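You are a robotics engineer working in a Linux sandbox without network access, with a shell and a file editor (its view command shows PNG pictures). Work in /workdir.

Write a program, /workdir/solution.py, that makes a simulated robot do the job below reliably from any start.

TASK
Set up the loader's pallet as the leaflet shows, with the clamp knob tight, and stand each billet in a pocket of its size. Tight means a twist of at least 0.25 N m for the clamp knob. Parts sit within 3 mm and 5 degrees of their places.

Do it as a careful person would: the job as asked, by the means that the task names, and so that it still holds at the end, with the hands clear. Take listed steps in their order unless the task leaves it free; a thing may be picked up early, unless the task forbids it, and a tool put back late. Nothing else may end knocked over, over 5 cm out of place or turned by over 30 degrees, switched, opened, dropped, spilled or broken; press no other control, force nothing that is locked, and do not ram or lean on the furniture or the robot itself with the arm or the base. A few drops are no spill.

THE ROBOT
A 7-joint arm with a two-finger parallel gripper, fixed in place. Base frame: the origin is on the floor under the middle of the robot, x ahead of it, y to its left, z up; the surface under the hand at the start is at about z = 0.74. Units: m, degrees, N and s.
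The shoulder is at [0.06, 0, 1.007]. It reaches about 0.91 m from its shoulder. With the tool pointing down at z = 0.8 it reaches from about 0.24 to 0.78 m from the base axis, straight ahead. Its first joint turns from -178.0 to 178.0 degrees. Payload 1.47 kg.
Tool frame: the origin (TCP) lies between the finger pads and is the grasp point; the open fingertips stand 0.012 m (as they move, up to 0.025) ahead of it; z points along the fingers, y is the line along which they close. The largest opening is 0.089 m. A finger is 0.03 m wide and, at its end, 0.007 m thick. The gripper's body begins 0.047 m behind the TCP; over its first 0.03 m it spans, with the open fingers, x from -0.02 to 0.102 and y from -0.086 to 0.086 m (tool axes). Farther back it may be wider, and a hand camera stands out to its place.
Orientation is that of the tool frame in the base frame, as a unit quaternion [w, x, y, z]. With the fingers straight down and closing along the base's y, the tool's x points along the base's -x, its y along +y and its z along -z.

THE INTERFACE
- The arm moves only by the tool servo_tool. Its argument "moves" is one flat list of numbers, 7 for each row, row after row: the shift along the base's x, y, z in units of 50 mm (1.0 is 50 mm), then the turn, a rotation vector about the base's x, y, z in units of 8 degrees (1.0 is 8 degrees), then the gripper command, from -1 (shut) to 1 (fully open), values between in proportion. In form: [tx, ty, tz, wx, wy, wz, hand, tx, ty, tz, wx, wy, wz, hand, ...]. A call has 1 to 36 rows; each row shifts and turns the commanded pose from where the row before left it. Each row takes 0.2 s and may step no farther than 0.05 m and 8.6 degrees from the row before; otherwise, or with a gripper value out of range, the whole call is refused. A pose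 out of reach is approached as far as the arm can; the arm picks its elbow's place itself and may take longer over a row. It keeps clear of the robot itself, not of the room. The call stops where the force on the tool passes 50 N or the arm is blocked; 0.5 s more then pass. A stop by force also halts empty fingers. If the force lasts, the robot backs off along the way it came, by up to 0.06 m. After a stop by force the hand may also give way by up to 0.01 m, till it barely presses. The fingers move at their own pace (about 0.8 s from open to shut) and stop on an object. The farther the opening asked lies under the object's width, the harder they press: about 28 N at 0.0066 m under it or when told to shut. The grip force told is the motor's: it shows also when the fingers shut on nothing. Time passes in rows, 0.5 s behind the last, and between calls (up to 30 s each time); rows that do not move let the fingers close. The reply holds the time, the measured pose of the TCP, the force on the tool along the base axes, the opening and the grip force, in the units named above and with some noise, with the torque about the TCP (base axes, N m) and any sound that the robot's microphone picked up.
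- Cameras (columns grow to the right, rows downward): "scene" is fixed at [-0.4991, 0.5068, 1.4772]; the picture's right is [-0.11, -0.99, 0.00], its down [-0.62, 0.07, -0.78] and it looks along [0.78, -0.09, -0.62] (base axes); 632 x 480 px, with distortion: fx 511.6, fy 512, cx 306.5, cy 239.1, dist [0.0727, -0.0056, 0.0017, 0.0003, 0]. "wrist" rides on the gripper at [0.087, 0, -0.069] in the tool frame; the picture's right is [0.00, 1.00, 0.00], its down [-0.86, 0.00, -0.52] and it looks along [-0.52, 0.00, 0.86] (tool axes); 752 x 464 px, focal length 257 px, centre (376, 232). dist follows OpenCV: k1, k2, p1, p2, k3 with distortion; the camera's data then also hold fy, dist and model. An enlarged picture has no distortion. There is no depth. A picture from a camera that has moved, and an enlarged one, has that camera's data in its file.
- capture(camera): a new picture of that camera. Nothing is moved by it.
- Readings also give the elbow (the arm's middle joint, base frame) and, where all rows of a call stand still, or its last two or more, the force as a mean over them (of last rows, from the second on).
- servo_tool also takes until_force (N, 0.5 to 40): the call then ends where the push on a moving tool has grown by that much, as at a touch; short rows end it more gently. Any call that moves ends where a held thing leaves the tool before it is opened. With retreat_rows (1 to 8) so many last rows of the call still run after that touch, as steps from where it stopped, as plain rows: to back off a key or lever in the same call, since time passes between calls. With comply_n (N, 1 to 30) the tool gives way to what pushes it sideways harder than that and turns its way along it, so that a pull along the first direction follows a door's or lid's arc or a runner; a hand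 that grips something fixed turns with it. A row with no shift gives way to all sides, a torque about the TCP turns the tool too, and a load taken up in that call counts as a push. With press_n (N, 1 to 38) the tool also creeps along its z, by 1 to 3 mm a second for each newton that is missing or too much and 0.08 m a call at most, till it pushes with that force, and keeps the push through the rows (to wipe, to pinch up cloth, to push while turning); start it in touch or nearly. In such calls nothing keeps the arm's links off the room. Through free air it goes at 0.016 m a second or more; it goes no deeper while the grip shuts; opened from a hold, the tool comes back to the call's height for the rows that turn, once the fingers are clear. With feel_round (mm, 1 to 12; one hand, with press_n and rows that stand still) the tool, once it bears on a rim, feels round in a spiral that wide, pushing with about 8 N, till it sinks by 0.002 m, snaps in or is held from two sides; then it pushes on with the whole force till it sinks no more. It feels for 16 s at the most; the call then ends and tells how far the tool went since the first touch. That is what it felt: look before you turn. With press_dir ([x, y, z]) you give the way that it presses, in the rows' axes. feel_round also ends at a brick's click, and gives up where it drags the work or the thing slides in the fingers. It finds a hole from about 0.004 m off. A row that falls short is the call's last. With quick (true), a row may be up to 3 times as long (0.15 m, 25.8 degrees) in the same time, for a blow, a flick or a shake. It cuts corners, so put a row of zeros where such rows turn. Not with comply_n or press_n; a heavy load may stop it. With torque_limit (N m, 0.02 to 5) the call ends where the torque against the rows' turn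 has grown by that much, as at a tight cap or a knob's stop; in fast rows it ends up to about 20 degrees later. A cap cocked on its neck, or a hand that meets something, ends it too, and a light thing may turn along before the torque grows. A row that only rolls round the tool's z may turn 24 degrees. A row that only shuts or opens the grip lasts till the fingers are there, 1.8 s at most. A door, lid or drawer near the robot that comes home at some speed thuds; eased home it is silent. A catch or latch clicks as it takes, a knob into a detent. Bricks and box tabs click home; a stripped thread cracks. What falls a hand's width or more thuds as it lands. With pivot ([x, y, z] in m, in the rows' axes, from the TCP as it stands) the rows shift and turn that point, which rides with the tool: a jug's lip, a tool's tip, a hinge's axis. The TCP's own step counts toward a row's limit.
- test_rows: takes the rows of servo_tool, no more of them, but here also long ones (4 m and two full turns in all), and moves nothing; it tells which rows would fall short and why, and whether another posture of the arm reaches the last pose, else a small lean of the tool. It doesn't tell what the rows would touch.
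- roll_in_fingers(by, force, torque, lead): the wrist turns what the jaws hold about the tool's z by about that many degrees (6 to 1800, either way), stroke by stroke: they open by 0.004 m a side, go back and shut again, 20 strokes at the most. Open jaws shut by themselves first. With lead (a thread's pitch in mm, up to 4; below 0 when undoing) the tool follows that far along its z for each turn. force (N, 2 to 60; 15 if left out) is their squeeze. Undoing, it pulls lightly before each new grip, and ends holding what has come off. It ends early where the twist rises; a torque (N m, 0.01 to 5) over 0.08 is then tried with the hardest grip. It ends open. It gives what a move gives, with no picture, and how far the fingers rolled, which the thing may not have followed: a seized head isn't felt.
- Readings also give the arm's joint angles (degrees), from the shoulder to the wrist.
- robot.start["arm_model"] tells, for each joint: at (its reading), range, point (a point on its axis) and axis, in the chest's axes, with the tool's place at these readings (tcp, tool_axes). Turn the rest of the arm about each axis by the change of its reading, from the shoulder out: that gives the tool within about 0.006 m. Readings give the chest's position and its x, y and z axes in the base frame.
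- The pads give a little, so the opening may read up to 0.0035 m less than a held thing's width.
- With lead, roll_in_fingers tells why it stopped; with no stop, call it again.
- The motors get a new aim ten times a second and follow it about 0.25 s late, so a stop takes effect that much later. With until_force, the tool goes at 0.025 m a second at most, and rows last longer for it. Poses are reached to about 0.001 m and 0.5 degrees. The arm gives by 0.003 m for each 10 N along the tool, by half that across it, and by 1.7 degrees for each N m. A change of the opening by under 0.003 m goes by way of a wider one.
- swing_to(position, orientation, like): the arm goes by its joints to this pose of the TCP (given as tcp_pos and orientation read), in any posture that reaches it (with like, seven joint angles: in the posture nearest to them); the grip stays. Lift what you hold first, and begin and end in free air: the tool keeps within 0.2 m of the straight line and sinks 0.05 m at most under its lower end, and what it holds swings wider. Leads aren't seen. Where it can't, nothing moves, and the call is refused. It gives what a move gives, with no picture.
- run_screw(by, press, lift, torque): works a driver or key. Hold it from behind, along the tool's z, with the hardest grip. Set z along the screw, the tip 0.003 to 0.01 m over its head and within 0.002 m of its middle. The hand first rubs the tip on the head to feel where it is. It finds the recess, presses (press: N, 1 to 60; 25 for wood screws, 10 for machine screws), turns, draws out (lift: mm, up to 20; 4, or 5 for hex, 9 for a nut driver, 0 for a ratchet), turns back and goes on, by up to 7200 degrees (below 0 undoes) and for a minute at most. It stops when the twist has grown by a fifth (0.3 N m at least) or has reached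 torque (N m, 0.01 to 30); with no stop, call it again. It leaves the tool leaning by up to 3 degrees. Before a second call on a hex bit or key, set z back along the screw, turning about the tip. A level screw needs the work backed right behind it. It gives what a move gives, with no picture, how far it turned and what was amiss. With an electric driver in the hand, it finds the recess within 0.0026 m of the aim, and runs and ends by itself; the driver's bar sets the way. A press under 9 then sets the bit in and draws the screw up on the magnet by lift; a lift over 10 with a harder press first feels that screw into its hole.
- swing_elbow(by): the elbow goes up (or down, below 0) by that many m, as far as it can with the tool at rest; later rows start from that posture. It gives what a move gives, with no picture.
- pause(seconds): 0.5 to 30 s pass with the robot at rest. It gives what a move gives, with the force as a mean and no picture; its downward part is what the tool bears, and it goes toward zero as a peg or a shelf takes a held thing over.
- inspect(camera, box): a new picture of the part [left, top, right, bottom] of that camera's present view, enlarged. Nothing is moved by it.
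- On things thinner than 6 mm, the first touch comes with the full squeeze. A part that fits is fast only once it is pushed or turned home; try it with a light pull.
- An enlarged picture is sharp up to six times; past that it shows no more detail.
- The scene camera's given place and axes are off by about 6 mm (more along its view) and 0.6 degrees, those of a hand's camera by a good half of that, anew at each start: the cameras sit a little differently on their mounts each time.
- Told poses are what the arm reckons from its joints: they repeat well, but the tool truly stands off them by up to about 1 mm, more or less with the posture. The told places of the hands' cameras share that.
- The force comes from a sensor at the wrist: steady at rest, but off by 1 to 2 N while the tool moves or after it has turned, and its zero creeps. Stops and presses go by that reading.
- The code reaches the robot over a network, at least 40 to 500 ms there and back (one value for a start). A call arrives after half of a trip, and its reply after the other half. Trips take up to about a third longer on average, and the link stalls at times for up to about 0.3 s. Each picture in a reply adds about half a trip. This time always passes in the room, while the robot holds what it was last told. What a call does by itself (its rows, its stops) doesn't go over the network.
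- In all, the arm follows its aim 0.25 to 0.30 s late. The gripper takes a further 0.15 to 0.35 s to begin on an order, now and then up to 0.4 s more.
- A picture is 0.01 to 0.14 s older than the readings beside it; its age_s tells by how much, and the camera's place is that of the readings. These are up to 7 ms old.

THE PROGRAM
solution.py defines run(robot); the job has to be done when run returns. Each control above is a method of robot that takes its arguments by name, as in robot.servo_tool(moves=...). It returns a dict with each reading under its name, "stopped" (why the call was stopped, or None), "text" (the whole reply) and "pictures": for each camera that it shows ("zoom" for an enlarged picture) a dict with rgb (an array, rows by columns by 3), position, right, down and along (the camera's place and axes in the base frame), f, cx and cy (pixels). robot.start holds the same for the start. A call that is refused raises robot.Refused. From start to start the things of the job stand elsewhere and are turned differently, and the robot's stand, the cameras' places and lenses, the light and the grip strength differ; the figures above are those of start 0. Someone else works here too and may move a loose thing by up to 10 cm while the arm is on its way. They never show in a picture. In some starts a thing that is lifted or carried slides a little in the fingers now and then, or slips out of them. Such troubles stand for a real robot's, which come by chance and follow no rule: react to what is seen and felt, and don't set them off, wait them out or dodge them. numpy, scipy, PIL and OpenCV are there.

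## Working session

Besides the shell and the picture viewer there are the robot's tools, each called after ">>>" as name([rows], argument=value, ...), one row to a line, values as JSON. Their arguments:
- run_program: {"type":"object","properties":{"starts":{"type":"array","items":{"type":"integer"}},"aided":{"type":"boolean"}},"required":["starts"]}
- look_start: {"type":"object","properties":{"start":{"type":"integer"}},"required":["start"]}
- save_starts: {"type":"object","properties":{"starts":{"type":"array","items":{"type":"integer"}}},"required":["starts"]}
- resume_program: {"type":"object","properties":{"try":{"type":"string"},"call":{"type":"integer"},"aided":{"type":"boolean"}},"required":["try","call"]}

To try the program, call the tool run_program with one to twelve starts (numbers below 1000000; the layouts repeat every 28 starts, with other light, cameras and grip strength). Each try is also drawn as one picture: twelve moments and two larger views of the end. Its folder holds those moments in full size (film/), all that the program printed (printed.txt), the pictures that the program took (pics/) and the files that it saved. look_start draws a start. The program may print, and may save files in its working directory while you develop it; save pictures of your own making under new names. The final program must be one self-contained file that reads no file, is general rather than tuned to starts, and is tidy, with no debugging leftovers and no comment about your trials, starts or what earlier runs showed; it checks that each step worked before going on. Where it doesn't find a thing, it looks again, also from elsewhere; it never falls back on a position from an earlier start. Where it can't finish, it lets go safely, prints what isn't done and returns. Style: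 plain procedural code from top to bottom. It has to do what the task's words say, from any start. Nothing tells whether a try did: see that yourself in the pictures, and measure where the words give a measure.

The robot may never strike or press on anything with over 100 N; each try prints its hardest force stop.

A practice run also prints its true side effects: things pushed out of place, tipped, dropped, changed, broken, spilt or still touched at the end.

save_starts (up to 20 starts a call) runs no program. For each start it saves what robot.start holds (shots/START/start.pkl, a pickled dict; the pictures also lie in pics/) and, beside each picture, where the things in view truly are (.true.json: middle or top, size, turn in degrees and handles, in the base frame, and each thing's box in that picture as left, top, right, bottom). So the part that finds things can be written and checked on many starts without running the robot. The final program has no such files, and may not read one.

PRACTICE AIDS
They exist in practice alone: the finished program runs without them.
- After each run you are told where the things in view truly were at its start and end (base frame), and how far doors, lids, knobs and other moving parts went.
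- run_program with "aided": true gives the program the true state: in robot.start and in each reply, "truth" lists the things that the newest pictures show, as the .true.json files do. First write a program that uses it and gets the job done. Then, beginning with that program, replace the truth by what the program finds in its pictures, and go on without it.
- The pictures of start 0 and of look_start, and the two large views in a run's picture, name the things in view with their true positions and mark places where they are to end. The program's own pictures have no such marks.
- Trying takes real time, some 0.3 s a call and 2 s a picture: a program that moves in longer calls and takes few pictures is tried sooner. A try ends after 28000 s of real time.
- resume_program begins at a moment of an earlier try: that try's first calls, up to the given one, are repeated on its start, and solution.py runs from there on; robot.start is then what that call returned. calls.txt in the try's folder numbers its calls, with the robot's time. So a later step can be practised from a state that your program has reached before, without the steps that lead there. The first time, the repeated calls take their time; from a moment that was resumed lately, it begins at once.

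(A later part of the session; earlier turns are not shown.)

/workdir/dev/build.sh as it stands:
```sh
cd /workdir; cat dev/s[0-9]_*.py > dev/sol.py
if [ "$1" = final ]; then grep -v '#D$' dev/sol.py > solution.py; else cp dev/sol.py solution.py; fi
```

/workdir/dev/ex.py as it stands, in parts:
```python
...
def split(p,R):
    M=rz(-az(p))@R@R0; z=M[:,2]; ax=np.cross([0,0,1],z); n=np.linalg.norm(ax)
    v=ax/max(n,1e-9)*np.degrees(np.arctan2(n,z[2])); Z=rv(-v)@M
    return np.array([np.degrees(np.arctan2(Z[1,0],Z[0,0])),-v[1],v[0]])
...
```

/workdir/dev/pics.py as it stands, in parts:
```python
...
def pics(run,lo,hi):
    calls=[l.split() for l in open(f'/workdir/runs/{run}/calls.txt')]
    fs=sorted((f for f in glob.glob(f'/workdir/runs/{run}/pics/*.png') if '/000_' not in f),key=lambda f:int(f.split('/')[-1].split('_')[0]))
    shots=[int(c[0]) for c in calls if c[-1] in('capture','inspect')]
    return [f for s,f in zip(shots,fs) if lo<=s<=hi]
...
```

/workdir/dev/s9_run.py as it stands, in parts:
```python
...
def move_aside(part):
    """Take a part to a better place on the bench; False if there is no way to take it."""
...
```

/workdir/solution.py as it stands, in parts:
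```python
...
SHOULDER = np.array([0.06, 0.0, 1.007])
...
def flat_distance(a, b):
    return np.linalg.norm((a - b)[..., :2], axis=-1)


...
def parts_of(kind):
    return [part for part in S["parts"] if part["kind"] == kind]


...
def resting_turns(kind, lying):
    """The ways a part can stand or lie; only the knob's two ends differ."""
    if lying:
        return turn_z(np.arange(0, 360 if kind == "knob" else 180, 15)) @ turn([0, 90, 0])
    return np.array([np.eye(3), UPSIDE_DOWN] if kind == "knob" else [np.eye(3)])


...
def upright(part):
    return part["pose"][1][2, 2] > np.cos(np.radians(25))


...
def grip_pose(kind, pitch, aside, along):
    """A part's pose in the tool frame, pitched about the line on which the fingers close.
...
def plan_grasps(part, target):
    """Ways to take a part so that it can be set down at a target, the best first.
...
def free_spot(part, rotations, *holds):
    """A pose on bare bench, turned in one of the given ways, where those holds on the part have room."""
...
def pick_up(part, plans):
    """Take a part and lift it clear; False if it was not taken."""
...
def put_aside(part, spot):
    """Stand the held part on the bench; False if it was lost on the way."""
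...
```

```bash
cd /workdir; cut -c1-200 runs/033_start74/log.txt; sh dev/build.sh
```

```text
[442 1014] plans brass 0
[442 1014] ASIDE brass [ 270.  -150.    22.5] [0. 0. 1.]
[442 1014] plans brass 20 11.57 [-67.25   5.8  -13.83] 45.00 14.00 [-6.   -0.   12.32]
[442 1014] ASIDE brass [390. -60.  15.] [0.5  0.87 0.  ]
[445 1023]   seen brass 0.18 [-4.27  7.4   0.  ] 1.00
[447 1027]   elbow [24.7, 54.5, -27.7, 61.2, 9.2, 62.5, 67.0]
[451 1034] examine [439.26  -6.92  15.  ] [('brass', 0.79, 1.0), ('brass', 0.22, 0.0), ('brass', 0.17, 0.0), ('brass', 0.1, 1.0)] []
[452 1036] plans brass 0
[452 1036] plans brass 0
[452 1036] ASIDE brass [420.  -90.   22.5] [0. 0. 1.]
```

```bash
cd /workdir; tail -3 solution.py; tail -2 dev/s9_run.py
cat > dev/force2.txt <<'EOF'
RESUME = "/workdir/runs/029_start52/state23.pkl"
_grips = grips
F = {"on": False}
def grips(part, target):
    return [o for o in _grips(part, target) if not F["on"] or abs(o[1] - 0.045) < 1e-4]
def do_job():
    for kind in ("brass", "steel"):
        part = min(parts_of(kind), key=lambda p: abs(flat_distance(p["pose"][0], SHOULDER) - 0.5))
        spot = free_spot(part, resting_turns("knob", True)[::2], grip_pose(kind, 38, 4, 0))
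        plans = plan_grasps(part, spot)
        if plans and pick_up(part, plans) and put_aside(part, spot):
            for on in (True, True, False, False):
                F["on"] = on
                part = ([p for p in parts_of(kind) if not upright(p)] + [None])[0]
                if part is not None:
                    move_aside(part)
        F["on"] = False
EOF
sh dev/build.sh; cat dev/force2.txt >> solution.py
```

```text
        print("The pallet is set up.")
DROPS = {}  #D
RESUME = None  #D
DROPS = {}  #D
RESUME = None  #D
```

>>> resume_program(try="029_start52", call=23)

```text
start 52: the program ran to its end; ended at 403 s after 235 calls; force stops 0; side effects: none; picture: runs/034_start52/film.png
truly, at the start (base frame, m): support post middle [0.463, 0.141, 0.758], turned 82.0 degrees; support post middle [0.13, 0.361, 0.758], turned -172.0 degrees; support post middle [0.254, 0.344, 0.758], turned 145.0 degrees; grid plate middle [0.148, 0.591, 0.752], turned -152.0 degrees; steel billet middle [0.355, 0.195, 0.762], turned -30.0 degrees; steel billet middle [0.644, 0.194, 0.762], turned -71.0 degrees; steel billet middle [0.761, 0.35, 0.762], turned -109.0 degrees; steel billet middle [0.682, 0.086, 0.762], turned -179.0 degrees; brass billet middle [0.523, 0.107, 0.762], turned 108.0 degrees; brass billet middle [0.67, 0.328, 0.762], turned 77.0 degrees; brass billet middle [0.536, 0.012, 0.762], turned -119.0 degrees; brass billet middle [0.609, -0.001, 0.762], turned -43.0 degrees; clamp knob middle [0.414, 0.112, 0.751], turned 118.0 degrees; pallet base middle [0.385, 0.385, 0.777], turned -45.0 degrees
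truly, at the end (base frame, m): support post middle [0.463, 0.141, 0.758], turned 82.0 degrees; support post middle [0.13, 0.361, 0.758], turned -172.0 degrees; support post middle [0.254, 0.344, 0.758], turned 145.0 degrees; grid plate middle [0.148, 0.591, 0.752], turned -152.0 degrees; steel billet middle [0.355, 0.195, 0.762], turned -30.0 degrees; steel billet middle [0.619, 0.193, 0.762], turned 70.0 degrees; steel billet middle [0.761, 0.35, 0.762], turned -109.0 degrees; steel billet middle [0.682, 0.086, 0.762], turned -179.0 degrees; brass billet middle [0.533, 0.109, 0.762], turned -127.0 degrees; brass billet middle [0.67, 0.328, 0.762], turned 77.0 degrees; brass billet middle [0.536, 0.012, 0.762], turned -119.0 degrees; brass billet middle [0.609, -0.001, 0.762], turned -43.0 degrees; clamp knob middle [0.414, 0.112, 0.751], turned 118.0 degrees; pallet base middle [0.385, 0.385, 0.777], turned -45.0 degrees; tape measure middle [0.997, 0.29, 0.773], turned -20.0 degrees
[0, 1, 2, 3, 4, 5, 6, 7, 8, 9, 10, 11, 12]
```

```bash
cd /workdir; cut -c1-200 runs/034_start52/log.txt; sh dev/build.sh
```

```text
[23 40] plans brass 32 5.99 [  2.13 -37.97  -1.41] 30.00 14.00 [-7.66 -0.   16.79]
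[27 53]   seen brass 0.86 [-0.24  0.97  0.  ] 1.00
[30 58]   seen brass 0.65 [-0.73  0.08  0.  ] 1.00
[33 62]   shut 30.00 25.90 [-0.4  0.5  0.4]
[39 73]   in hand 0.82 [ 1.29 -0.15  0.33] [-0.    0.27  0.  ]
[42 76]   hanging [ 0.   0.  -2.6] [-0.29 -0.37  3.98] short 0.00
[43 79]   lowered gently [-0.09 -0.57 -0.92] [0. 0. 0.] [ 0.03  0.01 -0.02]
[46 82] plans brass 0
[46 82] ASIDE brass [300.  -90.   22.5] [0. 0. 1.]
[46 82] plans brass 8 10.43 [-42.91   0.     0.  ] 45.00 14.00 [-0.    0.   12.32]
[46 82] ASIDE brass [300. -90.  15.] [0.5  0.87 0.  ]
[48 85]   elbow [41.6, 50.1, -22.8, 72.6, -13.4, 101.7, 142.5]
[51 89]   seen brass 0.84 [-2.83  0.2   0.  ] 1.00
[54 94]   seen brass 0.78 [ 0.33 -0.3   0.  ] 1.00
[57 98]   shut 44.80 25.70 [ 0.  -0.1 -0.1]
[63 105]   in hand 0.87 [-1.14  0.67  0.26] [0.   5.25 0.  ]
[66 108]   hanging [-0.1  0.  -2.9] [-0.76  0.12  4.49] short 1.00
[67 110]   lowered gently [-0.66 -0.18  0.89] [-0.1 -0.1 -2.7] [ 0.02 -0.03  0.  ]
[70 114] plans brass 0
[70 114] ASIDE brass [300.  -90.   22.5] [0. 0. 1.]
[70 114] plans brass 8 10.43 [-42.91   0.     0.  ] 45.00 14.00 [-0.    0.   12.32]
[70 114] ASIDE brass [300. -90.  15.] [0.5  0.87 0.  ]
[74 116]   seen brass 0.26 [-0.4  -0.36  0.  ] 1.00
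[79 122] examine [300. -90.  15.] [('brass', 0.72, 0.0), ('brass', 0.26, 0.0), ('brass', 0.2, 0.0), ('brass', 0.17, 0.0)] []
[80 124] plans brass 14 5.78 [48.76 34.28 39.1 ] 30.00 14.00 [-6.16  0.   16.79]
[80 124] ASIDE brass [300.  -90.   22.5] [0. 0. 1.]
[84 127]   seen brass 0.83 [-0.11 -0.25  0.  ] 1.00
[87 132]   seen brass 0.77 [0.08 0.1  0.  ] 1.00
[90 136]   shut 29.60 25.60 [0.  0.3 0.2]
[96 146]   in hand 0.87 [-0.21  0.72 -0.21] [-0.    0.68 -0.  ]
[99 149]   hanging [ 0.2  0.  -2.7] [-0.71  0.2   4.03] short 0.00
[100 151]   lowered gently [-0.71  0.    0.13] [ 0.   0.3 -2.4] [-0.02 -0.03  0.03]
[103 155] plans steel 8 5.96 [-49.15  34.01 -39.34] 40.00 14.00 [ 2.11  0.   14.04]
[107 161]   seen steel 0.93 [-1.05  0.62  0.  ] 1.00
[110 166]   seen steel 0.94 [-0.11  0.07  0.  ] 1.00
[113 169]   shut 39.60 25.80 [-0.1  0.4  0. ]
[119 181]   in hand 0.88 [-0.65  0.45  1.83] [-0.    2.36  0.  ]
[122 184]   hanging [-0.2  0.3 -4. ] [-0.46  0.22  3.72] short 0.00
[123 187]   lowered gently [-0.76  0.22 -2.88] [-0.5 -0.2 -2. ] [ 0.   -0.01  0.02]
[126 191] plans steel 0
[126 191] ASIDE steel [300.   30.   22.5] [0. 0. 1.]
[126 191] plans steel 8 10.42 [42.15 -0.    0.  ] 45.00 14.00 [-0.    0.    7.32]
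[126 191] ASIDE steel [330.  60.  20.] [-0.87  0.5   0.  ]
[130 196]   seen steel 0.82 [ 0.06 -3.24  0.  ] 1.00
[133 201]   seen steel 0.82 [ 0.03 -0.14  0.  ] 1.00
[136 205]   shut 44.80 26.40 [0.1 0.2 0. ]
[142 212]   in hand 0.81 [ 0.11  1.25 -0.09] [ 0.   -5.25  0.  ]
[145 216]   hanging [ 0.1 -0.1 -4.4] [0.04 0.31 5.  ] short 0.00
[146 218]   lowered gently [0.04 0.31 0.4 ] [-0.6  0.1 -1.8] [-0.02 -0.02  0.01]
[149 222] plans steel 0
[149 222] ASIDE steel [300.   30.   22.5] [0. 0. 1.]
[149 222] plans steel 8 10.42 [42.15 -0.    0.  ] 45.00 14.00 [-0.    0.    7.32]
[149 222] ASIDE steel [330.  60.  20.] [-0.87  0.5   0.  ]
[153 225]   seen steel 0.83 [-1.   -0.92  0.  ] 1.00
[156 230]   seen steel 0.83 [ 0.2  -0.13  0.  ] 1.00
[159 234]   shut 44.80 25.20 [0.1 1.3 0. ]
[165 241]   in hand 0.81 [-0.53  1.38 -0.55] [-0.   -2.18  0.  ]
[166 243]   hanging [-0.2  0.  -4.2] [-0.05  0.13  3.99] short 0.00
[167 245]   lowered gently [0.05 0.33 0.59] [ 1.   0.1 -2.1] [ 0.04  0.01 -0.03]
[170 249] plans steel 10 5.81 [-40.4   31.44 -50.18] 40.00 14.00 [-10.24   0.    17.1 ]
[170 249] ASIDE steel [300.   30.   22.5] [0. 0. 1.]
[174 254]   seen steel 0.79 [-1.16  0.31  0.  ] 1.00
[177 259]   seen steel 0.83 [-0.15 -0.08  0.  ] 1.00
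[180 263]   shut 40.00 25.30 [-0.2 -0.2  0. ]
[183 270]   ! servo_tool ['stopped in row 19: the held thing left the tool; the commanded pose is now the measured one']
[184 270]   MOVE SHORT [ 0.6   0.25 -0.08] [-0.13  0.08 -0.2 ] [ 69.48 -11.32 -30.26] 0.59 [33.9, 46.5, -4.4, 72.6, -24.7, 79.7, -51.2] stopped in row 19: the held thing left the tool; the commanded p
[184 270] LOST steel 0.00 [0.62 0.21 0.84]
[192 283] examine [287.83  42.97  14.  ] [] ['steel']
[203 301] examine [668. -72.  14.] [('steel', 0.19, 0.0), ('steel', 0.19, 0.0), ('steel', 0.16, 0.0), ('steel', 0.14, 0.0)] ['steel']
[207 312] examine [644. 112.  14.] [('steel', 0.17, 0.0), ('steel', 0.15, 0.0), ('steel', 0.15, 0.0), ('steel', 0.13, 0.0)] ['steel']
[211 324] examine [164. 260.  14.] [('steel', 0.12, 0.0), ('steel', 0.11, 0.0), ('steel', 0.08, 1.0)] ['steel']
[211 324] parts plate0.86 brass0.82 brass0.77 steel0.76 steel0.76 steel0.74 brass0.73 knob0.70 post0.68 post0.67 post0.60 brass0.72 missing ['steel']
[233 366] examine [340.  92.  14.] [('steel', 0.74, 0.0), ('steel', 0.23, 0.0), ('steel', 0.2, 0.0), ('steel', 0.17, 1.0)] []
[233 366] parts plate0.86 brass0.82 brass0.77 steel0.76 steel0.76 steel0.74 brass0.73 knob0.70 post0.68 post0.67 post0.60 brass0.72 steel0.74 missing []
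[233 366] plans steel 12 6.39 [ -7.39  53.7  -24.96] 40.00 14.00 [-10.24   0.    17.1 ]
[233 366] ASIDE steel [300.   30.   22.5] [0. 0. 1.]
[237 372]   seen steel 0.72 [-0.74 -0.05  0.  ] 1.00
[240 377]   seen steel 0.72 [-0.19  0.    0.  ] 1.00
[243 380]   shut 40.00 26.00 [-0.1  0.2  0. ]
[249 390]   in hand 0.82 [-1.99  0.77 -0.19] [0.   0.22 0.  ]
[252 394]   hanging [ 0.2  0.2 -4.7] [-0.68  0.25  3.84] short 0.00
[253 396]   lowered gently [-0.18  0.85  0.04] [-0.3 -0.1 -2.1] [ 0.07  0.06 -0.01]
```

```bash
cd /workdir; sh dev/build.sh final; wc -l solution.py; grep -n "#D\|log(\|DROPS\|RESUME\|pickle\|open(\|truth" solution.py; awk 'length>120{print FILENAME": "FNR}' solution.py
python - <<'EOF'
import ast,builtins,symtable
src=open('/workdir/solution.py').read(); t=ast.parse(src)
top={n.name for n in t.body if isinstance(n,ast.FunctionDef)}|{x.id for n in t.body if isinstance(n,ast.Assign) for x in n.targets}|{(a.asname or a.name) for n in t.body if isinstance(n,(ast.Import,ast.ImportFrom)) for a in n.names}
used={n.id for n in ast.walk(t) if isinstance(n,ast.Name) and isinstance(n.ctx,ast.Load)}
print('unused top',top-used)
def walk(s):
    for y in s.get_symbols():
        if y.is_global() and y.get_name() not in top and not hasattr(builtins,y.get_name()): print('undefined',s.get_name(),y.get_name())
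    for c in s.get_children(): walk(c)
walk(symtable.symtable(src,'s','exec'))
for f in t.body:
    if isinstance(f,ast.FunctionDef):
        st={n.id for n in ast.walk(f) if isinstance(n,ast.Name) and isinstance(n.ctx,ast.Store)}|{a.arg for a in f.args.args}
        ld={n.id for n in ast.walk(f) if isinstance(n,ast.Name) and isinstance(n.ctx,ast.Load)}
        if st-ld-{'_'}: print('unused local',f.name,st-ld)
EOF
cp solution.py dev/final035.py
```

```text
1884 solution.py
172:    view = {"log": np.log(rgb.astype(np.float32) + 14), "f": f, "centre": np.array([cx, cy]),
unused top set()
undefined top kind
undefined top y
undefined top x
undefined top at
undefined top radius
undefined top bush
undefined top pocket
```

>>> run_program(starts=[57,58,59,60,61,62,63,64,67,68])

```text
start 57: the program ran to its end; ended at 763 s after 392 calls; force stops 0; side effects: none; picture: runs/035_start57/film.png
truly, at the start (base frame, m): support post middle [0.154, 0.338, 0.758], turned -15.0 degrees; support post middle [0.119, 0.368, 0.758], turned 117.0 degrees; support post middle [0.394, 0.18, 0.758], turned -94.0 degrees; grid plate middle [0.003, 0.698, 0.752], turned 146.0 degrees; steel billet middle [0.286, 0.268, 0.762], turned -97.0 degrees; steel billet middle [0.496, 0.159, 0.762], turned 64.0 degrees; steel billet middle [0.483, 0.29, 0.762], turned -84.0 degrees; steel billet middle [0.624, 0.168, 0.762], turned 14.0 degrees; brass billet middle [0.37, 0.127, 0.762], turned 113.0 degrees; brass billet middle [0.269, 0.176, 0.762], turned -100.0 degrees; brass billet middle [0.447, 0.057, 0.762], turned -76.0 degrees; brass billet middle [0.54, 0.206, 0.762], turned -98.0 degrees; clamp knob middle [0.409, 0.252, 0.751], turned 107.0 degrees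; pallet base middle [0.315, 0.456, 0.777], turned -45.0 degrees
truly, at the end (base frame, m): support post middle [0.381, 0.326, 0.765], turned -29.0 degrees; support post middle [0.216, 0.554, 0.765], turned 117.0 degrees; support post middle [0.445, 0.39, 0.765], turned -79.0 degrees; grid plate middle [0.315, 0.456, 0.786], turned -45.0 degrees; steel billet middle [0.304, 0.513, 0.778], turned -86.0 degrees; steel billet middle [0.265, 0.553, 0.778], turned 154.0 degrees; steel billet middle [0.372, 0.446, 0.778], turned -85.0 degrees; steel billet middle [0.41, 0.407, 0.778], turned 100.0 degrees; brass billet middle [0.216, 0.504, 0.778], turned 173.0 degrees; brass billet middle [0.323, 0.398, 0.778], turned -85.0 degrees; brass billet middle [0.255, 0.465, 0.778], turned -16.0 degrees; brass billet middle [0.363, 0.358, 0.778], turned -68.0 degrees; clamp knob middle [0.315, 0.456, 0.81], turned 85.0 degrees; pallet base middle [0.315, 0.456, 0.777], turned -45.0 degrees; leaflet middle [0.405, 0.708, 0.873], turned -33.0 degrees
The pallet is set up.

start 58: the program ran to its end; ended at 904 s after 389 calls; force stops 0; side effects: none; picture: runs/035_start58/film.png
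truly, at the start (base frame, m): support post middle [0.324, 0.272, 0.758], turned 138.0 degrees; support post middle [0.535, 0.265, 0.758], turned 90.0 degrees; support post middle [0.188, 0.537, 0.758], turned -23.0 degrees; grid plate middle [0.107, 0.724, 0.752], turned 87.0 degrees; steel billet middle [0.38, 0.169, 0.762], turned 10.0 degrees; steel billet middle [0.608, 0.312, 0.762], turned -51.0 degrees; steel billet middle [0.838, 0.296, 0.762], turned 121.0 degrees; steel billet middle [0.663, 0.221, 0.762], turned -10.0 degrees; brass billet middle [0.662, 0.353, 0.762], turned 10.0 degrees; brass billet middle [0.612, 0.395, 0.762], turned 112.0 degrees; brass billet middle [0.446, 0.238, 0.762], turned 34.0 degrees; brass billet middle [0.551, 0.174, 0.762], turned 112.0 degrees; clamp knob middle [0.633, 0.101, 0.751], turned -19.0 degrees
truly, at the end (base frame, m): support post middle [0.516, 0.389, 0.765], turned 104.0 degrees; support post middle [0.287, 0.554, 0.765], turned -38.0 degrees; grid plate middle [0.386, 0.456, 0.786], turned -45.0 degrees; steel billet middle [0.444, 0.445, 0.778], turned 9.0 degrees; steel billet middle [0.376, 0.513, 0.778], turned -21.0 degrees; steel billet middle [0.482, 0.406, 0.778], turned -164.0 degrees; steel billet middle [0.337, 0.553, 0.778], turned 80.0 degrees; brass billet middle [0.288, 0.504, 0.778], turned 40.0 degrees; brass billet middle [0.394, 0.397, 0.778], turned 127.0 degrees; brass billet middle [0.327, 0.465, 0.778], turned 80.0 degrees; brass billet middle [0.434, 0.358, 0.778], turned 143.0 degrees; clamp knob middle [0.385, 0.456, 0.81], turned -22.0 degrees; pallet base middle [0.385, 0.456, 0.777], turned -45.0 degrees; leaflet middle [0.603, 0.646, 0.873], turned -39.0 degrees
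The pallet is set up.

start 59: the program ran to its end; ended at 763 s after 367 calls; force stops 0; side effects: none; picture: runs/035_start59/film.png
truly, at the start (base frame, m): support post middle [0.168, 0.512, 0.758], turned 44.0 degrees; support post middle [0.235, 0.288, 0.758], turned 150.0 degrees; support post middle [0.525, 0.483, 0.758], turned 172.0 degrees; grid plate middle [0.067, 0.724, 0.752], turned -174.0 degrees; steel billet middle [0.526, 0.358, 0.762], turned 35.0 degrees; steel billet middle [0.435, 0.193, 0.762], turned 152.0 degrees; steel billet middle [0.606, 0.174, 0.762], turned 26.0 degrees; steel billet middle [0.612, 0.323, 0.762], turned -167.0 degrees; brass billet middle [0.491, 0.307, 0.762], turned 113.0 degrees; brass billet middle [0.261, 0.331, 0.762], turned 5.0 degrees; brass billet middle [0.317, 0.218, 0.762], turned 115.0 degrees; brass billet middle [0.578, 0.397, 0.762], turned -17.0 degrees; clamp knob middle [0.328, 0.305, 0.751], turned 6.0 degrees
truly, at the end (base frame, m): support post middle [0.252, 0.589, 0.765], turned 44.0 degrees; support post middle [0.417, 0.361, 0.765], turned 135.0 degrees; support post middle [0.48, 0.425, 0.765], turned -158.0 degrees; grid plate middle [0.35, 0.491, 0.786], turned -45.0 degrees; steel billet middle [0.34, 0.548, 0.778], turned 65.0 degrees; steel billet middle [0.301, 0.588, 0.778], turned -133.0 degrees; steel billet middle [0.447, 0.442, 0.778], turned 116.0 degrees; steel billet middle [0.408, 0.481, 0.778], turned -167.0 degrees; brass billet middle [0.358, 0.433, 0.778], turned 143.0 degrees; brass billet middle [0.291, 0.499, 0.778], turned 19.0 degrees; brass billet middle [0.251, 0.539, 0.778], turned 145.0 degrees; brass billet middle [0.398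, 0.394, 0.778], turned -2.0 degrees; clamp knob middle [0.35, 0.491, 0.81], turned -31.0 degrees; pallet base middle [0.35, 0.491, 0.777], turned -45.0 degrees; leaflet middle [0.518, 0.74, 0.873], turned -60.0 degrees
The pallet is set up.

start 60: the program ran to its end; ended at 951 s after 409 calls; force stops 0; side effects: none; picture: runs/035_start60/film.png
truly, at the start (base frame, m): support post middle [0.369, 0.182, 0.758], turned 65.0 degrees; support post middle [0.25, 0.325, 0.758], turned -128.0 degrees; support post middle [0.421, 0.163, 0.758], turned 126.0 degrees; grid plate middle [0.24, 0.637, 0.752], turned 128.0 degrees; steel billet middle [0.823, 0.313, 0.762], turned -156.0 degrees; steel billet middle [0.725, 0.266, 0.762], turned -90.0 degrees; steel billet middle [0.595, 0.042, 0.762], turned 86.0 degrees; steel billet middle [0.742, 0.101, 0.762], turned 123.0 degrees; brass billet middle [0.681, 0.052, 0.762], turned 62.0 degrees; brass billet middle [0.68, 0.151, 0.762], turned -160.0 degrees; brass billet middle [0.781, 0.218, 0.762], turned -94.0 degrees; brass billet middle [0.661, 0.381, 0.762], turned -67.0 degrees; clamp knob middle [0.62, -0.03, 0.751], turned -38.0 degrees; pallet base middle [0.491, 0.35, 0.777], turned -45.0 degrees; leaflet middle [0.644, 0.613, 0.873], turned -47.0 degrees
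truly, at the end (base frame, m): support post middle [0.558, 0.22, 0.765], turned 65.0 degrees; support post middle [0.393, 0.449, 0.765], turned -128.0 degrees; support post middle [0.622, 0.284, 0.765], turned 126.0 degrees; grid plate middle [0.491, 0.351, 0.786], turned -45.0 degrees; steel billet middle [0.588, 0.302, 0.778], turned 174.0 degrees; steel billet middle [0.481, 0.409, 0.778], turned 161.0 degrees; steel billet middle [0.549, 0.341, 0.778], turned 116.0 degrees; steel billet middle [0.442, 0.448, 0.778], turned -148.0 degrees; brass billet middle [0.393, 0.399, 0.778], turned 101.0 degrees; brass billet middle [0.5, 0.292, 0.778], turned -161.0 degrees; brass billet middle [0.54, 0.253, 0.778], turned -76.0 degrees; brass billet middle [0.433, 0.359, 0.778], turned -93.0 degrees; clamp knob middle [0.491, 0.35, 0.81], turned -36.0 degrees; pallet base middle [0.491, 0.35, 0.777], turned -45.0 degrees; leaflet middle [0.644, 0.613, 0.873], turned -47.0 degrees
The pallet is set up.

start 61: the program ran to its end; ended at 843 s after 374 calls; force stops 0; side effects: none; picture: runs/035_start61/film.png
truly, at the start (base frame, m): support post middle [0.433, 0.264, 0.758], turned 90.0 degrees; support post middle [0.468, 0.202, 0.758], turned -75.0 degrees; support post middle [0.148, 0.532, 0.758], turned 91.0 degrees; grid plate middle [0.063, 0.708, 0.752], turned -123.0 degrees; steel billet middle [0.187, 0.354, 0.762], turned -149.0 degrees; steel billet middle [0.572, 0.333, 0.762], turned 139.0 degrees; steel billet middle [0.51, 0.282, 0.762], turned -118.0 degrees; steel billet middle [0.555, 0.174, 0.762], turned 64.0 degrees; brass billet middle [0.346, 0.325, 0.762], turned 104.0 degrees; brass billet middle [0.688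, 0.33, 0.762], turned -80.0 degrees; brass billet middle [0.547, 0.398, 0.762], turned -33.0 degrees; brass billet middle [0.626, 0.36, 0.762], turned 169.0 degrees; clamp knob middle [0.265, 0.277, 0.751], turned 167.0 degrees; pallet base middle [0.35, 0.491, 0.777], turned -45.0 degrees
truly, at the end (base frame, m): support post middle [0.48, 0.425, 0.765], turned 105.0 degrees; support post middle [0.252, 0.59, 0.765], turned 90.0 degrees; grid plate middle [0.35, 0.492, 0.786], turned -45.0 degrees; steel billet middle [0.339, 0.55, 0.778], turned -164.0 degrees; steel billet middle [0.406, 0.482, 0.778], turned 138.0 degrees; steel billet middle [0.3, 0.588, 0.778], turned -41.0 degrees; steel billet middle [0.446, 0.443, 0.778], turned 154.0 degrees; brass billet middle [0.29, 0.501, 0.778], turned 133.0 degrees; brass billet middle [0.397, 0.393, 0.778], turned -64.0 degrees; brass billet middle [0.359, 0.433, 0.778], turned -18.0 degrees; brass billet middle [0.251, 0.54, 0.778], turned -141.0 degrees; clamp knob middle [0.35, 0.492, 0.81], turned 129.0 degrees; pallet base middle [0.35, 0.492, 0.777], turned -45.0 degrees; leaflet middle [0.47, 0.778, 0.873], turned -63.0 degrees
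The pallet is set up.

start 62: the program ran to its end; ended at 749 s after 367 calls; force stops 0; side effects: none; picture: runs/035_start62/film.png
truly, at the start (base frame, m): support post middle [0.564, 0.316, 0.758], turned 91.0 degrees; support post middle [0.367, 0.279, 0.758], turned 62.0 degrees; support post middle [0.358, -0.174, 0.758], turned -82.0 degrees; grid plate middle [0.554, 0.442, 0.752], turned 8.0 degrees; steel billet middle [0.515, -0.198, 0.762], turned -122.0 degrees; steel billet middle [0.341, -0.062, 0.762], turned 165.0 degrees; steel billet middle [0.517, -0.371, 0.762], turned -37.0 degrees; steel billet middle [0.438, -0.183, 0.762], turned -100.0 degrees; brass billet middle [0.421, -0.107, 0.762], turned 156.0 degrees; brass billet middle [0.393, -0.239, 0.762], turned 94.0 degrees; brass billet middle [0.668, -0.03, 0.762], turned 37.0 degrees; brass billet middle [0.646, -0.262, 0.762], turned -86.0 degrees; clamp knob middle [0.363, 0.008, 0.751], turned -12.0 degrees
truly, at the end (base frame, m): support post middle [0.545, 0.239, 0.765], turned 89.0 degrees; support post middle [0.59, -0.039, 0.765], turned -53.0 degrees; grid plate middle [0.545, 0.1, 0.786], turned -90.0 degrees; steel billet middle [0.579, 0.052, 0.778], turned -107.0 degrees; steel billet middle [0.578, 0.147, 0.778], turned -166.0 degrees; steel billet middle [0.579, -0.004, 0.778], turned -52.0 degrees; steel billet middle [0.578, 0.202, 0.778], turned -10.0 degrees; brass billet middle [0.509, 0.052, 0.778], turned -174.0 degrees; brass billet middle [0.509, 0.204, 0.778], turned 154.0 degrees; brass billet middle [0.51, 0.148, 0.778], turned 67.0 degrees; brass billet middle [0.51, -0.003, 0.778], turned -56.0 degrees; clamp knob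 middle [0.545, 0.1, 0.81], turned -45.0 degrees; pallet base middle [0.545, 0.1, 0.777], turned -90.0 degrees; leaflet middle [0.827, -0.018, 0.873], turned -88.0 degrees
The pallet is set up.

start 63: the program ran to its end; ended at 710 s after 368 calls; force stops 0; side effects: none; picture: runs/035_start63/film.png
truly, at the start (base frame, m): support post middle [0.375, 0.047, 0.758], turned -57.0 degrees; support post middle [0.454, 0.346, 0.758], turned 55.0 degrees; support post middle [0.43, 0.055, 0.758], turned -54.0 degrees; grid plate middle [0.497, 0.545, 0.752], turned 62.0 degrees; steel billet middle [0.391, -0.098, 0.762], turned -160.0 degrees; steel billet middle [0.576, -0.065, 0.762], turned -81.0 degrees; steel billet middle [0.402, -0.262, 0.762], turned -178.0 degrees; steel billet middle [0.684, -0.107, 0.762], turned -8.0 degrees; brass billet middle [0.351, -0.191, 0.762], turned 19.0 degrees; brass billet middle [0.498, -0.169, 0.762], turned 120.0 degrees; brass billet middle [0.392, -0.025, 0.762], turned -60.0 degrees; brass billet middle [0.759, -0.113, 0.762], turned 105.0 degrees; clamp knob middle [0.337, 0.118, 0.751], turned -94.0 degrees
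truly, at the end (base frame, m): support post middle [0.545, 0.289, 0.765], turned 40.0 degrees; support post middle [0.59, 0.011, 0.765], turned -69.0 degrees; grid plate middle [0.545, 0.15, 0.786], turned -90.0 degrees; steel billet middle [0.579, 0.254, 0.778], turned -85.0 degrees; steel billet middle [0.579, 0.199, 0.778], turned -51.0 degrees; steel billet middle [0.579, 0.048, 0.778], turned -88.0 degrees; steel billet middle [0.578, 0.102, 0.778], turned -8.0 degrees; brass billet middle [0.51, 0.254, 0.778], turned 80.0 degrees; brass billet middle [0.51, 0.103, 0.778], turned 149.0 degrees; brass billet middle [0.51, 0.198, 0.778], turned -30.0 degrees; brass billet middle [0.51, 0.048, 0.778], turned -104.0 degrees; clamp knob middle [0.545, 0.15, 0.81], turned -142.0 degrees; pallet base middle [0.545, 0.15, 0.777], turned -90.0 degrees; leaflet middle [0.82, 0.283, 0.873], turned -88.0 degrees
The pallet is set up.

start 64: the program ran to its end; ended at 701 s after 362 calls; force stops 0; side effects: none; picture: runs/035_start64/film.png
truly, at the start (base frame, m): support post middle [0.355, 0.229, 0.758], turned 177.0 degrees; support post middle [0.371, 0.313, 0.758], turned 67.0 degrees; support post middle [0.386, 0.263, 0.758], turned 76.0 degrees; grid plate middle [0.114, 0.762, 0.752], turned 61.0 degrees; steel billet middle [0.496, 0.291, 0.762], turned 160.0 degrees; steel billet middle [0.451, 0.127, 0.762], turned -70.0 degrees; steel billet middle [0.588, 0.38, 0.762], turned -105.0 degrees; steel billet middle [0.593, 0.231, 0.762], turned 166.0 degrees; brass billet middle [0.787, 0.41, 0.762], turned -9.0 degrees; brass billet middle [0.304, 0.354, 0.762], turned 177.0 degrees; brass billet middle [0.296, 0.276,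 0.762], turned 151.0 degrees; brass billet middle [0.49, 0.547, 0.762], turned 114.0 degrees; clamp knob middle [0.132, 0.537, 0.751], turned -145.0 degrees; pallet base middle [0.35, 0.491, 0.777], turned -45.0 degrees; leaflet middle [0.604, 0.66, 0.873], turned -51.0 degrees
truly, at the end (base frame, m): support post middle [0.252, 0.59, 0.765], turned 97.0 degrees; support post middle [0.481, 0.425, 0.765], turned 77.0 degrees; grid plate middle [0.351, 0.492, 0.786], turned -45.0 degrees; steel billet middle [0.409, 0.481, 0.778], turned 160.0 degrees; steel billet middle [0.447, 0.443, 0.778], turned 20.0 degrees; steel billet middle [0.341, 0.55, 0.778], turned -75.0 degrees; steel billet middle [0.301, 0.588, 0.778], turned -118.0 degrees; brass billet middle [0.399, 0.394, 0.778], turned 6.0 degrees; brass billet middle [0.293, 0.501, 0.778], turned -168.0 degrees; brass billet middle [0.36, 0.433, 0.778], turned 166.0 degrees; brass billet middle [0.253, 0.539, 0.778], turned 130.0 degrees; clamp knob middle [0.35, 0.491, 0.81], turned 156.0 degrees; pallet base middle [0.35, 0.491, 0.777], turned -45.0 degrees; leaflet middle [0.604, 0.66, 0.873], turned -51.0 degrees
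The pallet is set up.

start 67: the program ran to its end; ended at 1027 s after 482 calls; force stops 0; side effects: none; picture: runs/035_start67/film.png
truly, at the start (base frame, m): support post middle [0.166, 0.371, 0.758], turned 26.0 degrees; support post middle [0.306, 0.18, 0.758], turned 138.0 degrees; support post middle [0.204, 0.265, 0.758], turned 16.0 degrees; grid plate middle [0.142, 0.54, 0.752], turned -126.0 degrees; steel billet middle [0.467, 0.092, 0.762], turned -31.0 degrees; steel billet middle [0.614, 0.209, 0.762], turned 137.0 degrees; steel billet middle [0.547, 0.031, 0.762], turned 72.0 degrees; steel billet middle [0.773, 0.186, 0.762], turned -81.0 degrees; brass billet middle [0.665, 0.169, 0.762], turned -108.0 degrees; brass billet middle [0.248, 0.238, 0.762], turned -35.0 degrees; brass billet middle [0.791, 0.312, 0.762], turned -9.0 degrees; brass billet middle [0.563, 0.256, 0.762], turned -11.0 degrees; clamp knob middle [0.41, 0.123, 0.751], turned -45.0 degrees; pallet base middle [0.385, 0.385, 0.777], turned -45.0 degrees
truly, at the end (base frame, m): support post middle [0.287, 0.483, 0.765], turned 26.0 degrees; support post middle [0.516, 0.319, 0.765], turned 145.0 degrees; support post middle [0.452, 0.255, 0.765], turned -30.0 degrees; grid plate middle [0.386, 0.385, 0.786], turned -45.0 degrees; steel billet middle [0.337, 0.481, 0.778], turned 14.0 degrees; steel billet middle [0.444, 0.375, 0.778], turned 157.0 degrees; steel billet middle [0.482, 0.336, 0.778], turned 57.0 degrees; steel billet middle [0.376, 0.443, 0.778], turned 4.0 degrees; brass billet middle [0.434, 0.287, 0.778], turned -90.0 degrees; brass billet middle [0.328, 0.393, 0.778], turned -35.0 degrees; brass billet middle [0.288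, 0.433, 0.778], turned 21.0 degrees; brass billet middle [0.396, 0.326, 0.778], turned 19.0 degrees; clamp knob middle [0.385, 0.385, 0.81], turned -40.0 degrees; pallet base middle [0.385, 0.385, 0.777], turned -45.0 degrees; leaflet middle [0.608, 0.548, 0.873], turned -40.0 degrees
The pallet is set up.

start 68: the program ran to its end; ended at 748 s after 366 calls; force stops 0; side effects: none; picture: runs/035_start68/film.png
truly, at the start (base frame, m): support post middle [0.249, 0.376, 0.758], turned 29.0 degrees; support post middle [0.372, 0.254, 0.758], turned 126.0 degrees; support post middle [0.172, 0.639, 0.758], turned -126.0 degrees; grid plate middle [0.124, 0.755, 0.752], turned -143.0 degrees; steel billet middle [0.617, 0.201, 0.762], turned -69.0 degrees; steel billet middle [0.589, 0.374, 0.762], turned -9.0 degrees; steel billet middle [0.493, 0.246, 0.762], turned 79.0 degrees; steel billet middle [0.634, 0.433, 0.762], turned 60.0 degrees; brass billet middle [0.317, 0.377, 0.762], turned -65.0 degrees; brass billet middle [0.351, 0.32, 0.762], turned -156.0 degrees; brass billet middle [0.559, 0.13, 0.762], turned -149.0 degrees; brass billet middle [0.675, 0.336, 0.762], turned 124.0 degrees; clamp knob middle [0.123, 0.532, 0.751], turned -114.0 degrees
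truly, at the end (base frame, m): support post middle [0.452, 0.397, 0.765], turned 14.0 degrees; support post middle [0.516, 0.461, 0.765], turned 125.0 degrees; support post middle [0.287, 0.625, 0.765], turned -114.0 degrees; grid plate middle [0.386, 0.527, 0.786], turned -45.0 degrees; steel billet middle [0.483, 0.478, 0.778], turned 21.0 degrees; steel billet middle [0.376, 0.584, 0.778], turned 21.0 degrees; steel billet middle [0.444, 0.517, 0.778], turned 79.0 degrees; steel billet middle [0.337, 0.623, 0.778], turned 139.0 degrees; brass billet middle [0.327, 0.536, 0.778], turned -50.0 degrees; brass billet middle [0.394, 0.469, 0.778], turned -141.0 degrees; brass billet middle [0.434, 0.429, 0.778], turned -123.0 degrees; brass billet middle [0.288, 0.574, 0.778], turned 169.0 degrees; clamp knob middle [0.385, 0.527, 0.81], turned 174.0 degrees; pallet base middle [0.385, 0.527, 0.777], turned -45.0 degrees; leaflet middle [0.571, 0.764, 0.873], turned -59.0 degrees
The pallet is set up.
```

```bash
cd /workdir; cmp solution.py dev/final035.py && echo same; ls runs/035_start67 runs/035_start67/film; cat dev/pics.py
python - <<'EOF'
import glob,re
for d in sorted(glob.glob('runs/035_start*')):
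    L=[l.split() for l in open(d+'/calls.txt')]
    code={'servo_tool':'.','inspect':'i','capture':'C','test_rows':'t','swing_to':'S','swing_elbow':'e','roll_in_fingers':'R'}
    print(d[-7:],''.join(code.get(l[3],'?') for l in L if len(l)>3))
EOF
```

```text
same
runs/035_start67:
calls.txt
film
film.png
pics
printed.txt
solution.py

runs/035_start67/film:
00_0s.png
01_43s.png
02_73s.png
03_112s.png
04_141s.png
05_206s.png
06_259s.png
07_361s.png
08_559s.png
09_782s.png
10_913s.png
11_1027s.png
# pics.py run lo hi : picture files of those calls
import glob,re,sys
def pics(run,lo,hi):
    calls=[l.split() for l in open(f'/workdir/runs/{run}/calls.txt')]
    fs=sorted((f for f in glob.glob(f'/workdir/runs/{run}/pics/*.png') if '/000_' not in f),key=lambda f:int(f.split('/')[-1].split('_')[0]))
    shots=[int(c[0]) for c in calls if c[-1] in('capture','inspect')]
    return [f for s,f in zip(shots,fs) if lo<=s<=hi]
if __name__=='__main__': print(*pics(sys.argv[1],int(sys.argv[2]),int(sys.argv[3])))
start57 S.C.C.C.C.C.C.C.C.C.C.Ct.Ci..i.....t.i.i.......it.Ci..i.....t.i.i......it.Ci..i.....t.i.i.......it.C..C.....t..C....C.......Ct.Ci..i.....t.i.i....iRi..RiRi..R...it.Ci..i.....t.i.i.......it.Ci..i.....t.i.i.....it.Ci..i.....t.i.i.......it.Ci..i.....t.i.i.......it.Ci..i.....t......i.i..Ce.C.Ct.i..i.....t.i.i.......it.Ci..i.....t.i.i.......it.i..i.....t.i.i.......it.i..i.....t.i.i.......i..i..
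start58 S.C.C.C.C.C.C.C.C.C.C.Ct.Ci..i.....t.i.i........it.Ci..i.....t.i.i.......it.Ci..i.....t.i.i.......it.C..C...........C.C.Ct.C..C.....t..C....C.......Ct.Ci..i.....t.i.i....i..RiRi..RiR...it.Ci..i.....t.i.i.......it.Ci..i.....t.i.i.......it.Ci..i.....t.i.i.......it.i..i.....t.i.i.......ite.Ci..i.....t.i.i.......it.Ci..i.....t.i.i.......it.i..i.....t.i.i.......it.i..i.....t.i.i.......i..i..
start59 S.C.C.C.C.C.C.C.C.C.C.Ct.Ci..i.....t.i.i........it.Ci..i.....t.i.i.......it.Ci..i.....t.i.i.......it.C..C.....t..C....C.......Ct.Ci..i.....t.i.i....iRiRieRi..eR...it.Ci..i.....t.i.i........it.Ci..i.....t.i.i.......it.Ci..i.....t.i.i.......it.i..i.....t.i.i.......it.Ci..i.....t.i.i.......it.Ci..i.....t.i.i.......it.i..i.....t.i.i.......it.i..i.....t.i.i.......i..i..
start60 iS.C.C.C.C.C.C.C.C.C.C.Ct.i..i.....t.i.i.......it.Ci..i.....t.i.i..........it.i..i.....t.i.i........it.C..C.....t..C....C.......Ct.Ci..i.....t.i.i....iRiRiRi..R...it.Ci..i.....t.i.i.......it.Ci..i.....t.i.i.......it.Ci..i.....t.i.i.......it.Ci..i.....t.i.i.......ite.i..i..........i.i.t.Ci..i.....t.i.i.....i.it.i..i.....t.i.i.......it.i..i.....t.i.i.......it.i..i.....t..i.......t.i..i.....t.i.i.......i..i..
start61 S.C.C.C.C.C.C.C.C.C.C.Ct.Ci..i.....t.i.i.......it.Ci..i.....t.i.i.......it.Ci..i.....t.i.i........it.C..C.....t..C....C.......Ct.Ci..i.....t.i.i....iRiRiRiR...it.i..i.....t.i.i.......it.Ci..i.....t.i.i.......it.Ci..i.....t.i.i.......it.i..i.....t.i.i.......it.i..i.....t.i.i.......it.Ci..i.....t.i.i.......it.Ci..i.....t.i.i.......it.i..i...i.i.t.i..i.....t.i.i.......i..i..
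start62 S.C.C.C.C.C.C.C.C.C.C.Ct.Ci..i.....t.i.i.......it.Ci..i.....t.i.i.......it.Ci..i.....t.i.i.......it.C..C.....t..C....C.......Ct.Ci..i.....t.i.i....iRi..RieRi..RRR...it.Ci..i.....t.i.i.......it.Ci..i.....t.i.i.......it.Ci..i.....t.i.i.......it.i..i.....t.i.i.......ite.i..i.....t.i.i.......it.Ci..i.....t.i.i.......it.i..i.....t.i.i......it.i..i.....t.i.i.......i..i..
start63 iS.C.C.C.C.C.C.C.C.C.C.Ct.Ci..i.....t.i.i........it.Ci..i.....t.i.i.......it.Ci..i.....t.i.i.......it.C..C.....t..C....C.......Ct.Ci..i.....t.i.i......iRiRi..RiRR...it.Ci..i.....t.i.i.......it.Ci..i.....t.i.i.......it.Ci..i.....t.i.i.......it.Ci..i.....t.i.i.......it.i..i.....t.i.i.......it.Ci..i.....t.i.i.......it.i..i.....t.i.i.......it.i..i.....t.i.i.......i..i..
start64 S.C.C.C.C.C.C.C.C.C.C.Ct.Ci..i.....t.i.i.......it.Ci..i.....t.i.i..........it.Ci..i.....t.i.i.......it.C..C.....t..C....C.......Ct.i..i.....t.i.i.....iRiRiRiR...it.Ci..i.....t.i.i.......it.Ci..i.....t.i.i.......it.i..i.....t.i.i.......it.i..i.....t.i.i.......it.Ci..i.....t.i.i.......it.i..i.....t.i.i.......it.i..i.....t.i.i.......it.i..i.....t.i.i.......i..i..
start67 S.C.C.C.C.C.C.C.C.C.C.Ct.Ci..i.....t.i.i........it.Ci..i.....t......i.i..i.i.C.C.C.i.i.i.i.i.it.Ci..i.....t.i.i.......it.Ci..i.....t..i.......t.Ci..i.....t.i.i.......it.C..C.....t..C....C.......Ct.Ci..i.....t.i.i....iRi..RiRi..R...it.Ci..i...i.i..C.C.Ct.Ci..i.....t.i.i........it.Ci..i.....t.i.i.......it.i..i.....t.i.i.......it.Ci..i.....t.i.i.......ite.i..i.....t.i.i.......it.Ci..i.....t.i.i.......it.i..i.....t......i.i..C.C.Ct.i..i....t.i.i.......it.i..i.....t.i.i.......i..i..
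start68 S.C.C.C.C.C.C.C.C.C.C.Ct.Ci..i.....t.i.i.......it.Ci..i.....t.i.i........it.Ci..i.....t.i.i.......it.C..C.....t..C....C.......Cte.i..i.....t.i.i.....iRiRiRi..R...it.Ci..i.....t.i.i.......it.Ci..i.....t.i.i.......it.Ci..i.....t.i.i.......ite.Ci..i.....t.i.i.......it.Ci..i.....t.i.i.......it.i..i.....t.i.i.......it.i..i.....t.i.i.......it.i..i.....t.i.i.......i..i..
```

View /workdir/runs/035_start67/film.png

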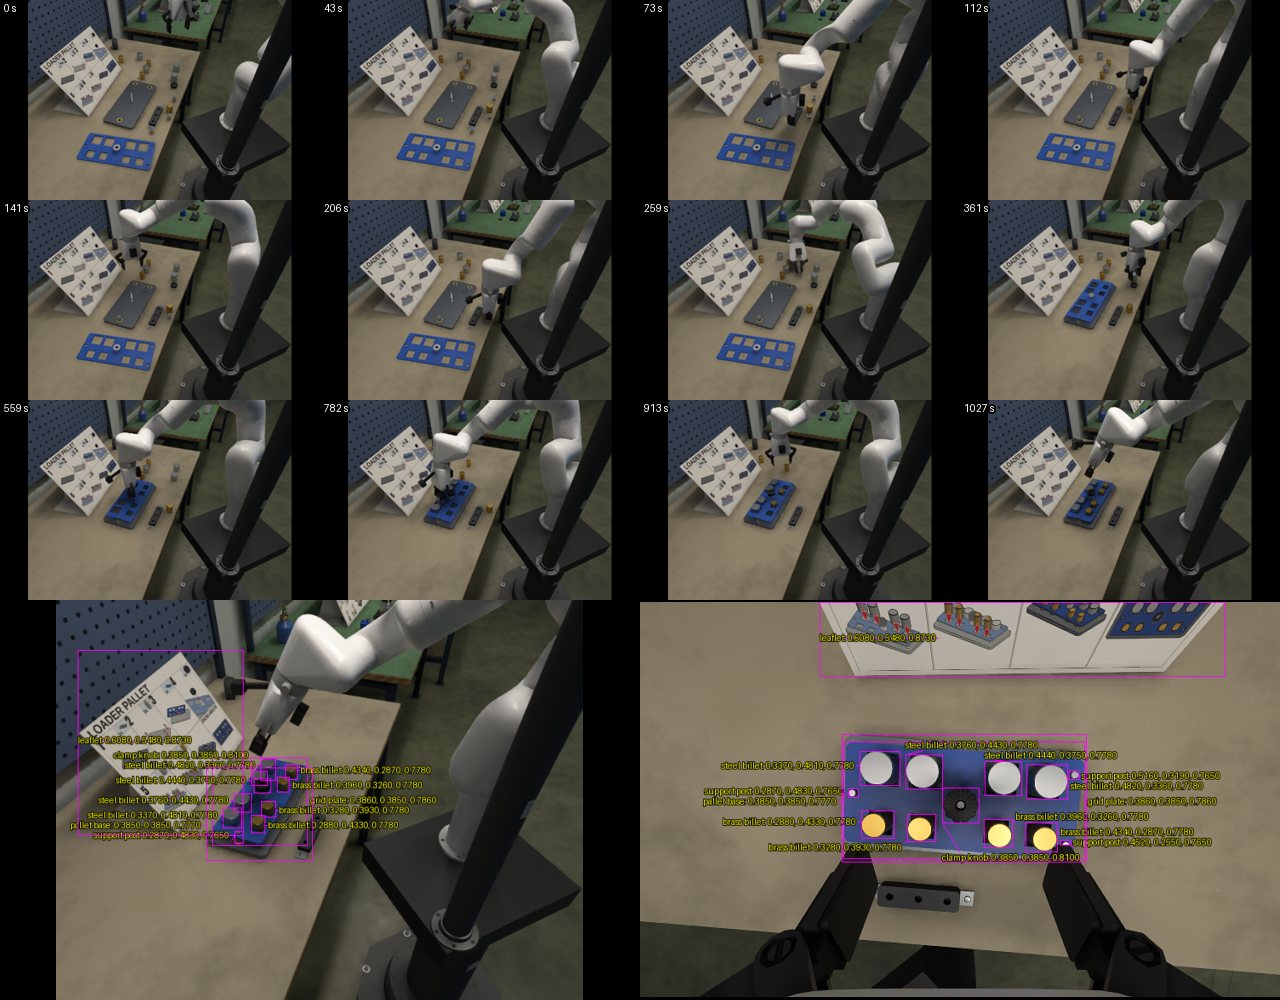

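```bash
cd /workdir; python - <<'EOF'
import sys,subprocess,glob,cv2,numpy as np
sys.path.insert(0,'dev')
from pics import pics
code={'servo_tool':'.','inspect':'i','capture':'C','test_rows':'t','swing_to':'S','swing_elbow':'e','roll_in_fingers':'R'}
import re
out=[]
for s,pats in ((57,[r't\.{6}i\.i']),(58,[r'C\.{11}C\.C\.C']),(60,[r'i\.{10}i\.i']),(61,[r'i\.\.\.i\.i']),(67,[r't\.{6}i\.i',r'i\.\.\.i\.i'])):
    run=f'035_start{s}'; L=[l.split() for l in open(f'runs/{run}/calls.txt') if len(l.split())>3]
    st=''.join(code[l[3]] for l in L)
    for p in pats:
        for m in re.finditer(p,st):
            a,b=int(L[m.start()][0]),int(L[m.end()-1][0])
            before=pics(run,0,a)[-1]; after=pics(run,a+1,b)
            print(s,a,b,before[-14:],[x[-14:] for x in after]); 
            row=[]
            for f in [before]+after[:2]:
                im=cv2.resize(cv2.imread(f),(470,290)); cv2.putText(im,f'{s} {f.split("/")[-1]}',(4,16),0,0.55,(0,255,255),1); row.append(im)
            out.append(np.hstack(row))
cv2.imwrite('view/a.jpg',np.vstack(out),[1,85])
ims=[]
for s in (58,61,62,63,64):
    im=cv2.imread(f'runs/035_start{s}/film.png')[600:,640:]; cv2.putText(im,str(s),(4,24),0,0.8,(0,255,255),2); ims.append(im)
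ims.append(0*ims[0])
cv2.imwrite('view/b.jpg',np.vstack([np.hstack(ims[:3]),np.hstack(ims[3:])]),[1,90])
EOF
grep -n roll runs/035_start62/calls.txt
```

```text
57 273 282 s/305_zoom.png ['s/318_zoom.png', 's/320_zoom.png']
58 105 121 /129_wrist.png ['/143_wrist.png', '/145_wrist.png', '/147_wrist.png']
60 271 284 s/311_zoom.png ['s/322_zoom.png', 's/325_zoom.png']
61 338 344 s/381_zoom.png ['s/386_zoom.png', 's/388_zoom.png']
67 62 71 s/071_zoom.png ['s/087_zoom.png', 's/089_zoom.png']
67 414 423 s/456_zoom.png ['s/470_zoom.png', 's/472_zoom.png']
67 239 245 s/280_zoom.png ['s/284_zoom.png', 's/286_zoom.png']
149:149 284.2 s roll_in_fingers
153:153 351.6 s roll_in_fingers
156:156 388.2 s roll_in_fingers
160:160 399.7 s roll_in_fingers
161:161 416.9 s roll_in_fingers
162:162 437.1 s roll_in_fingers
```

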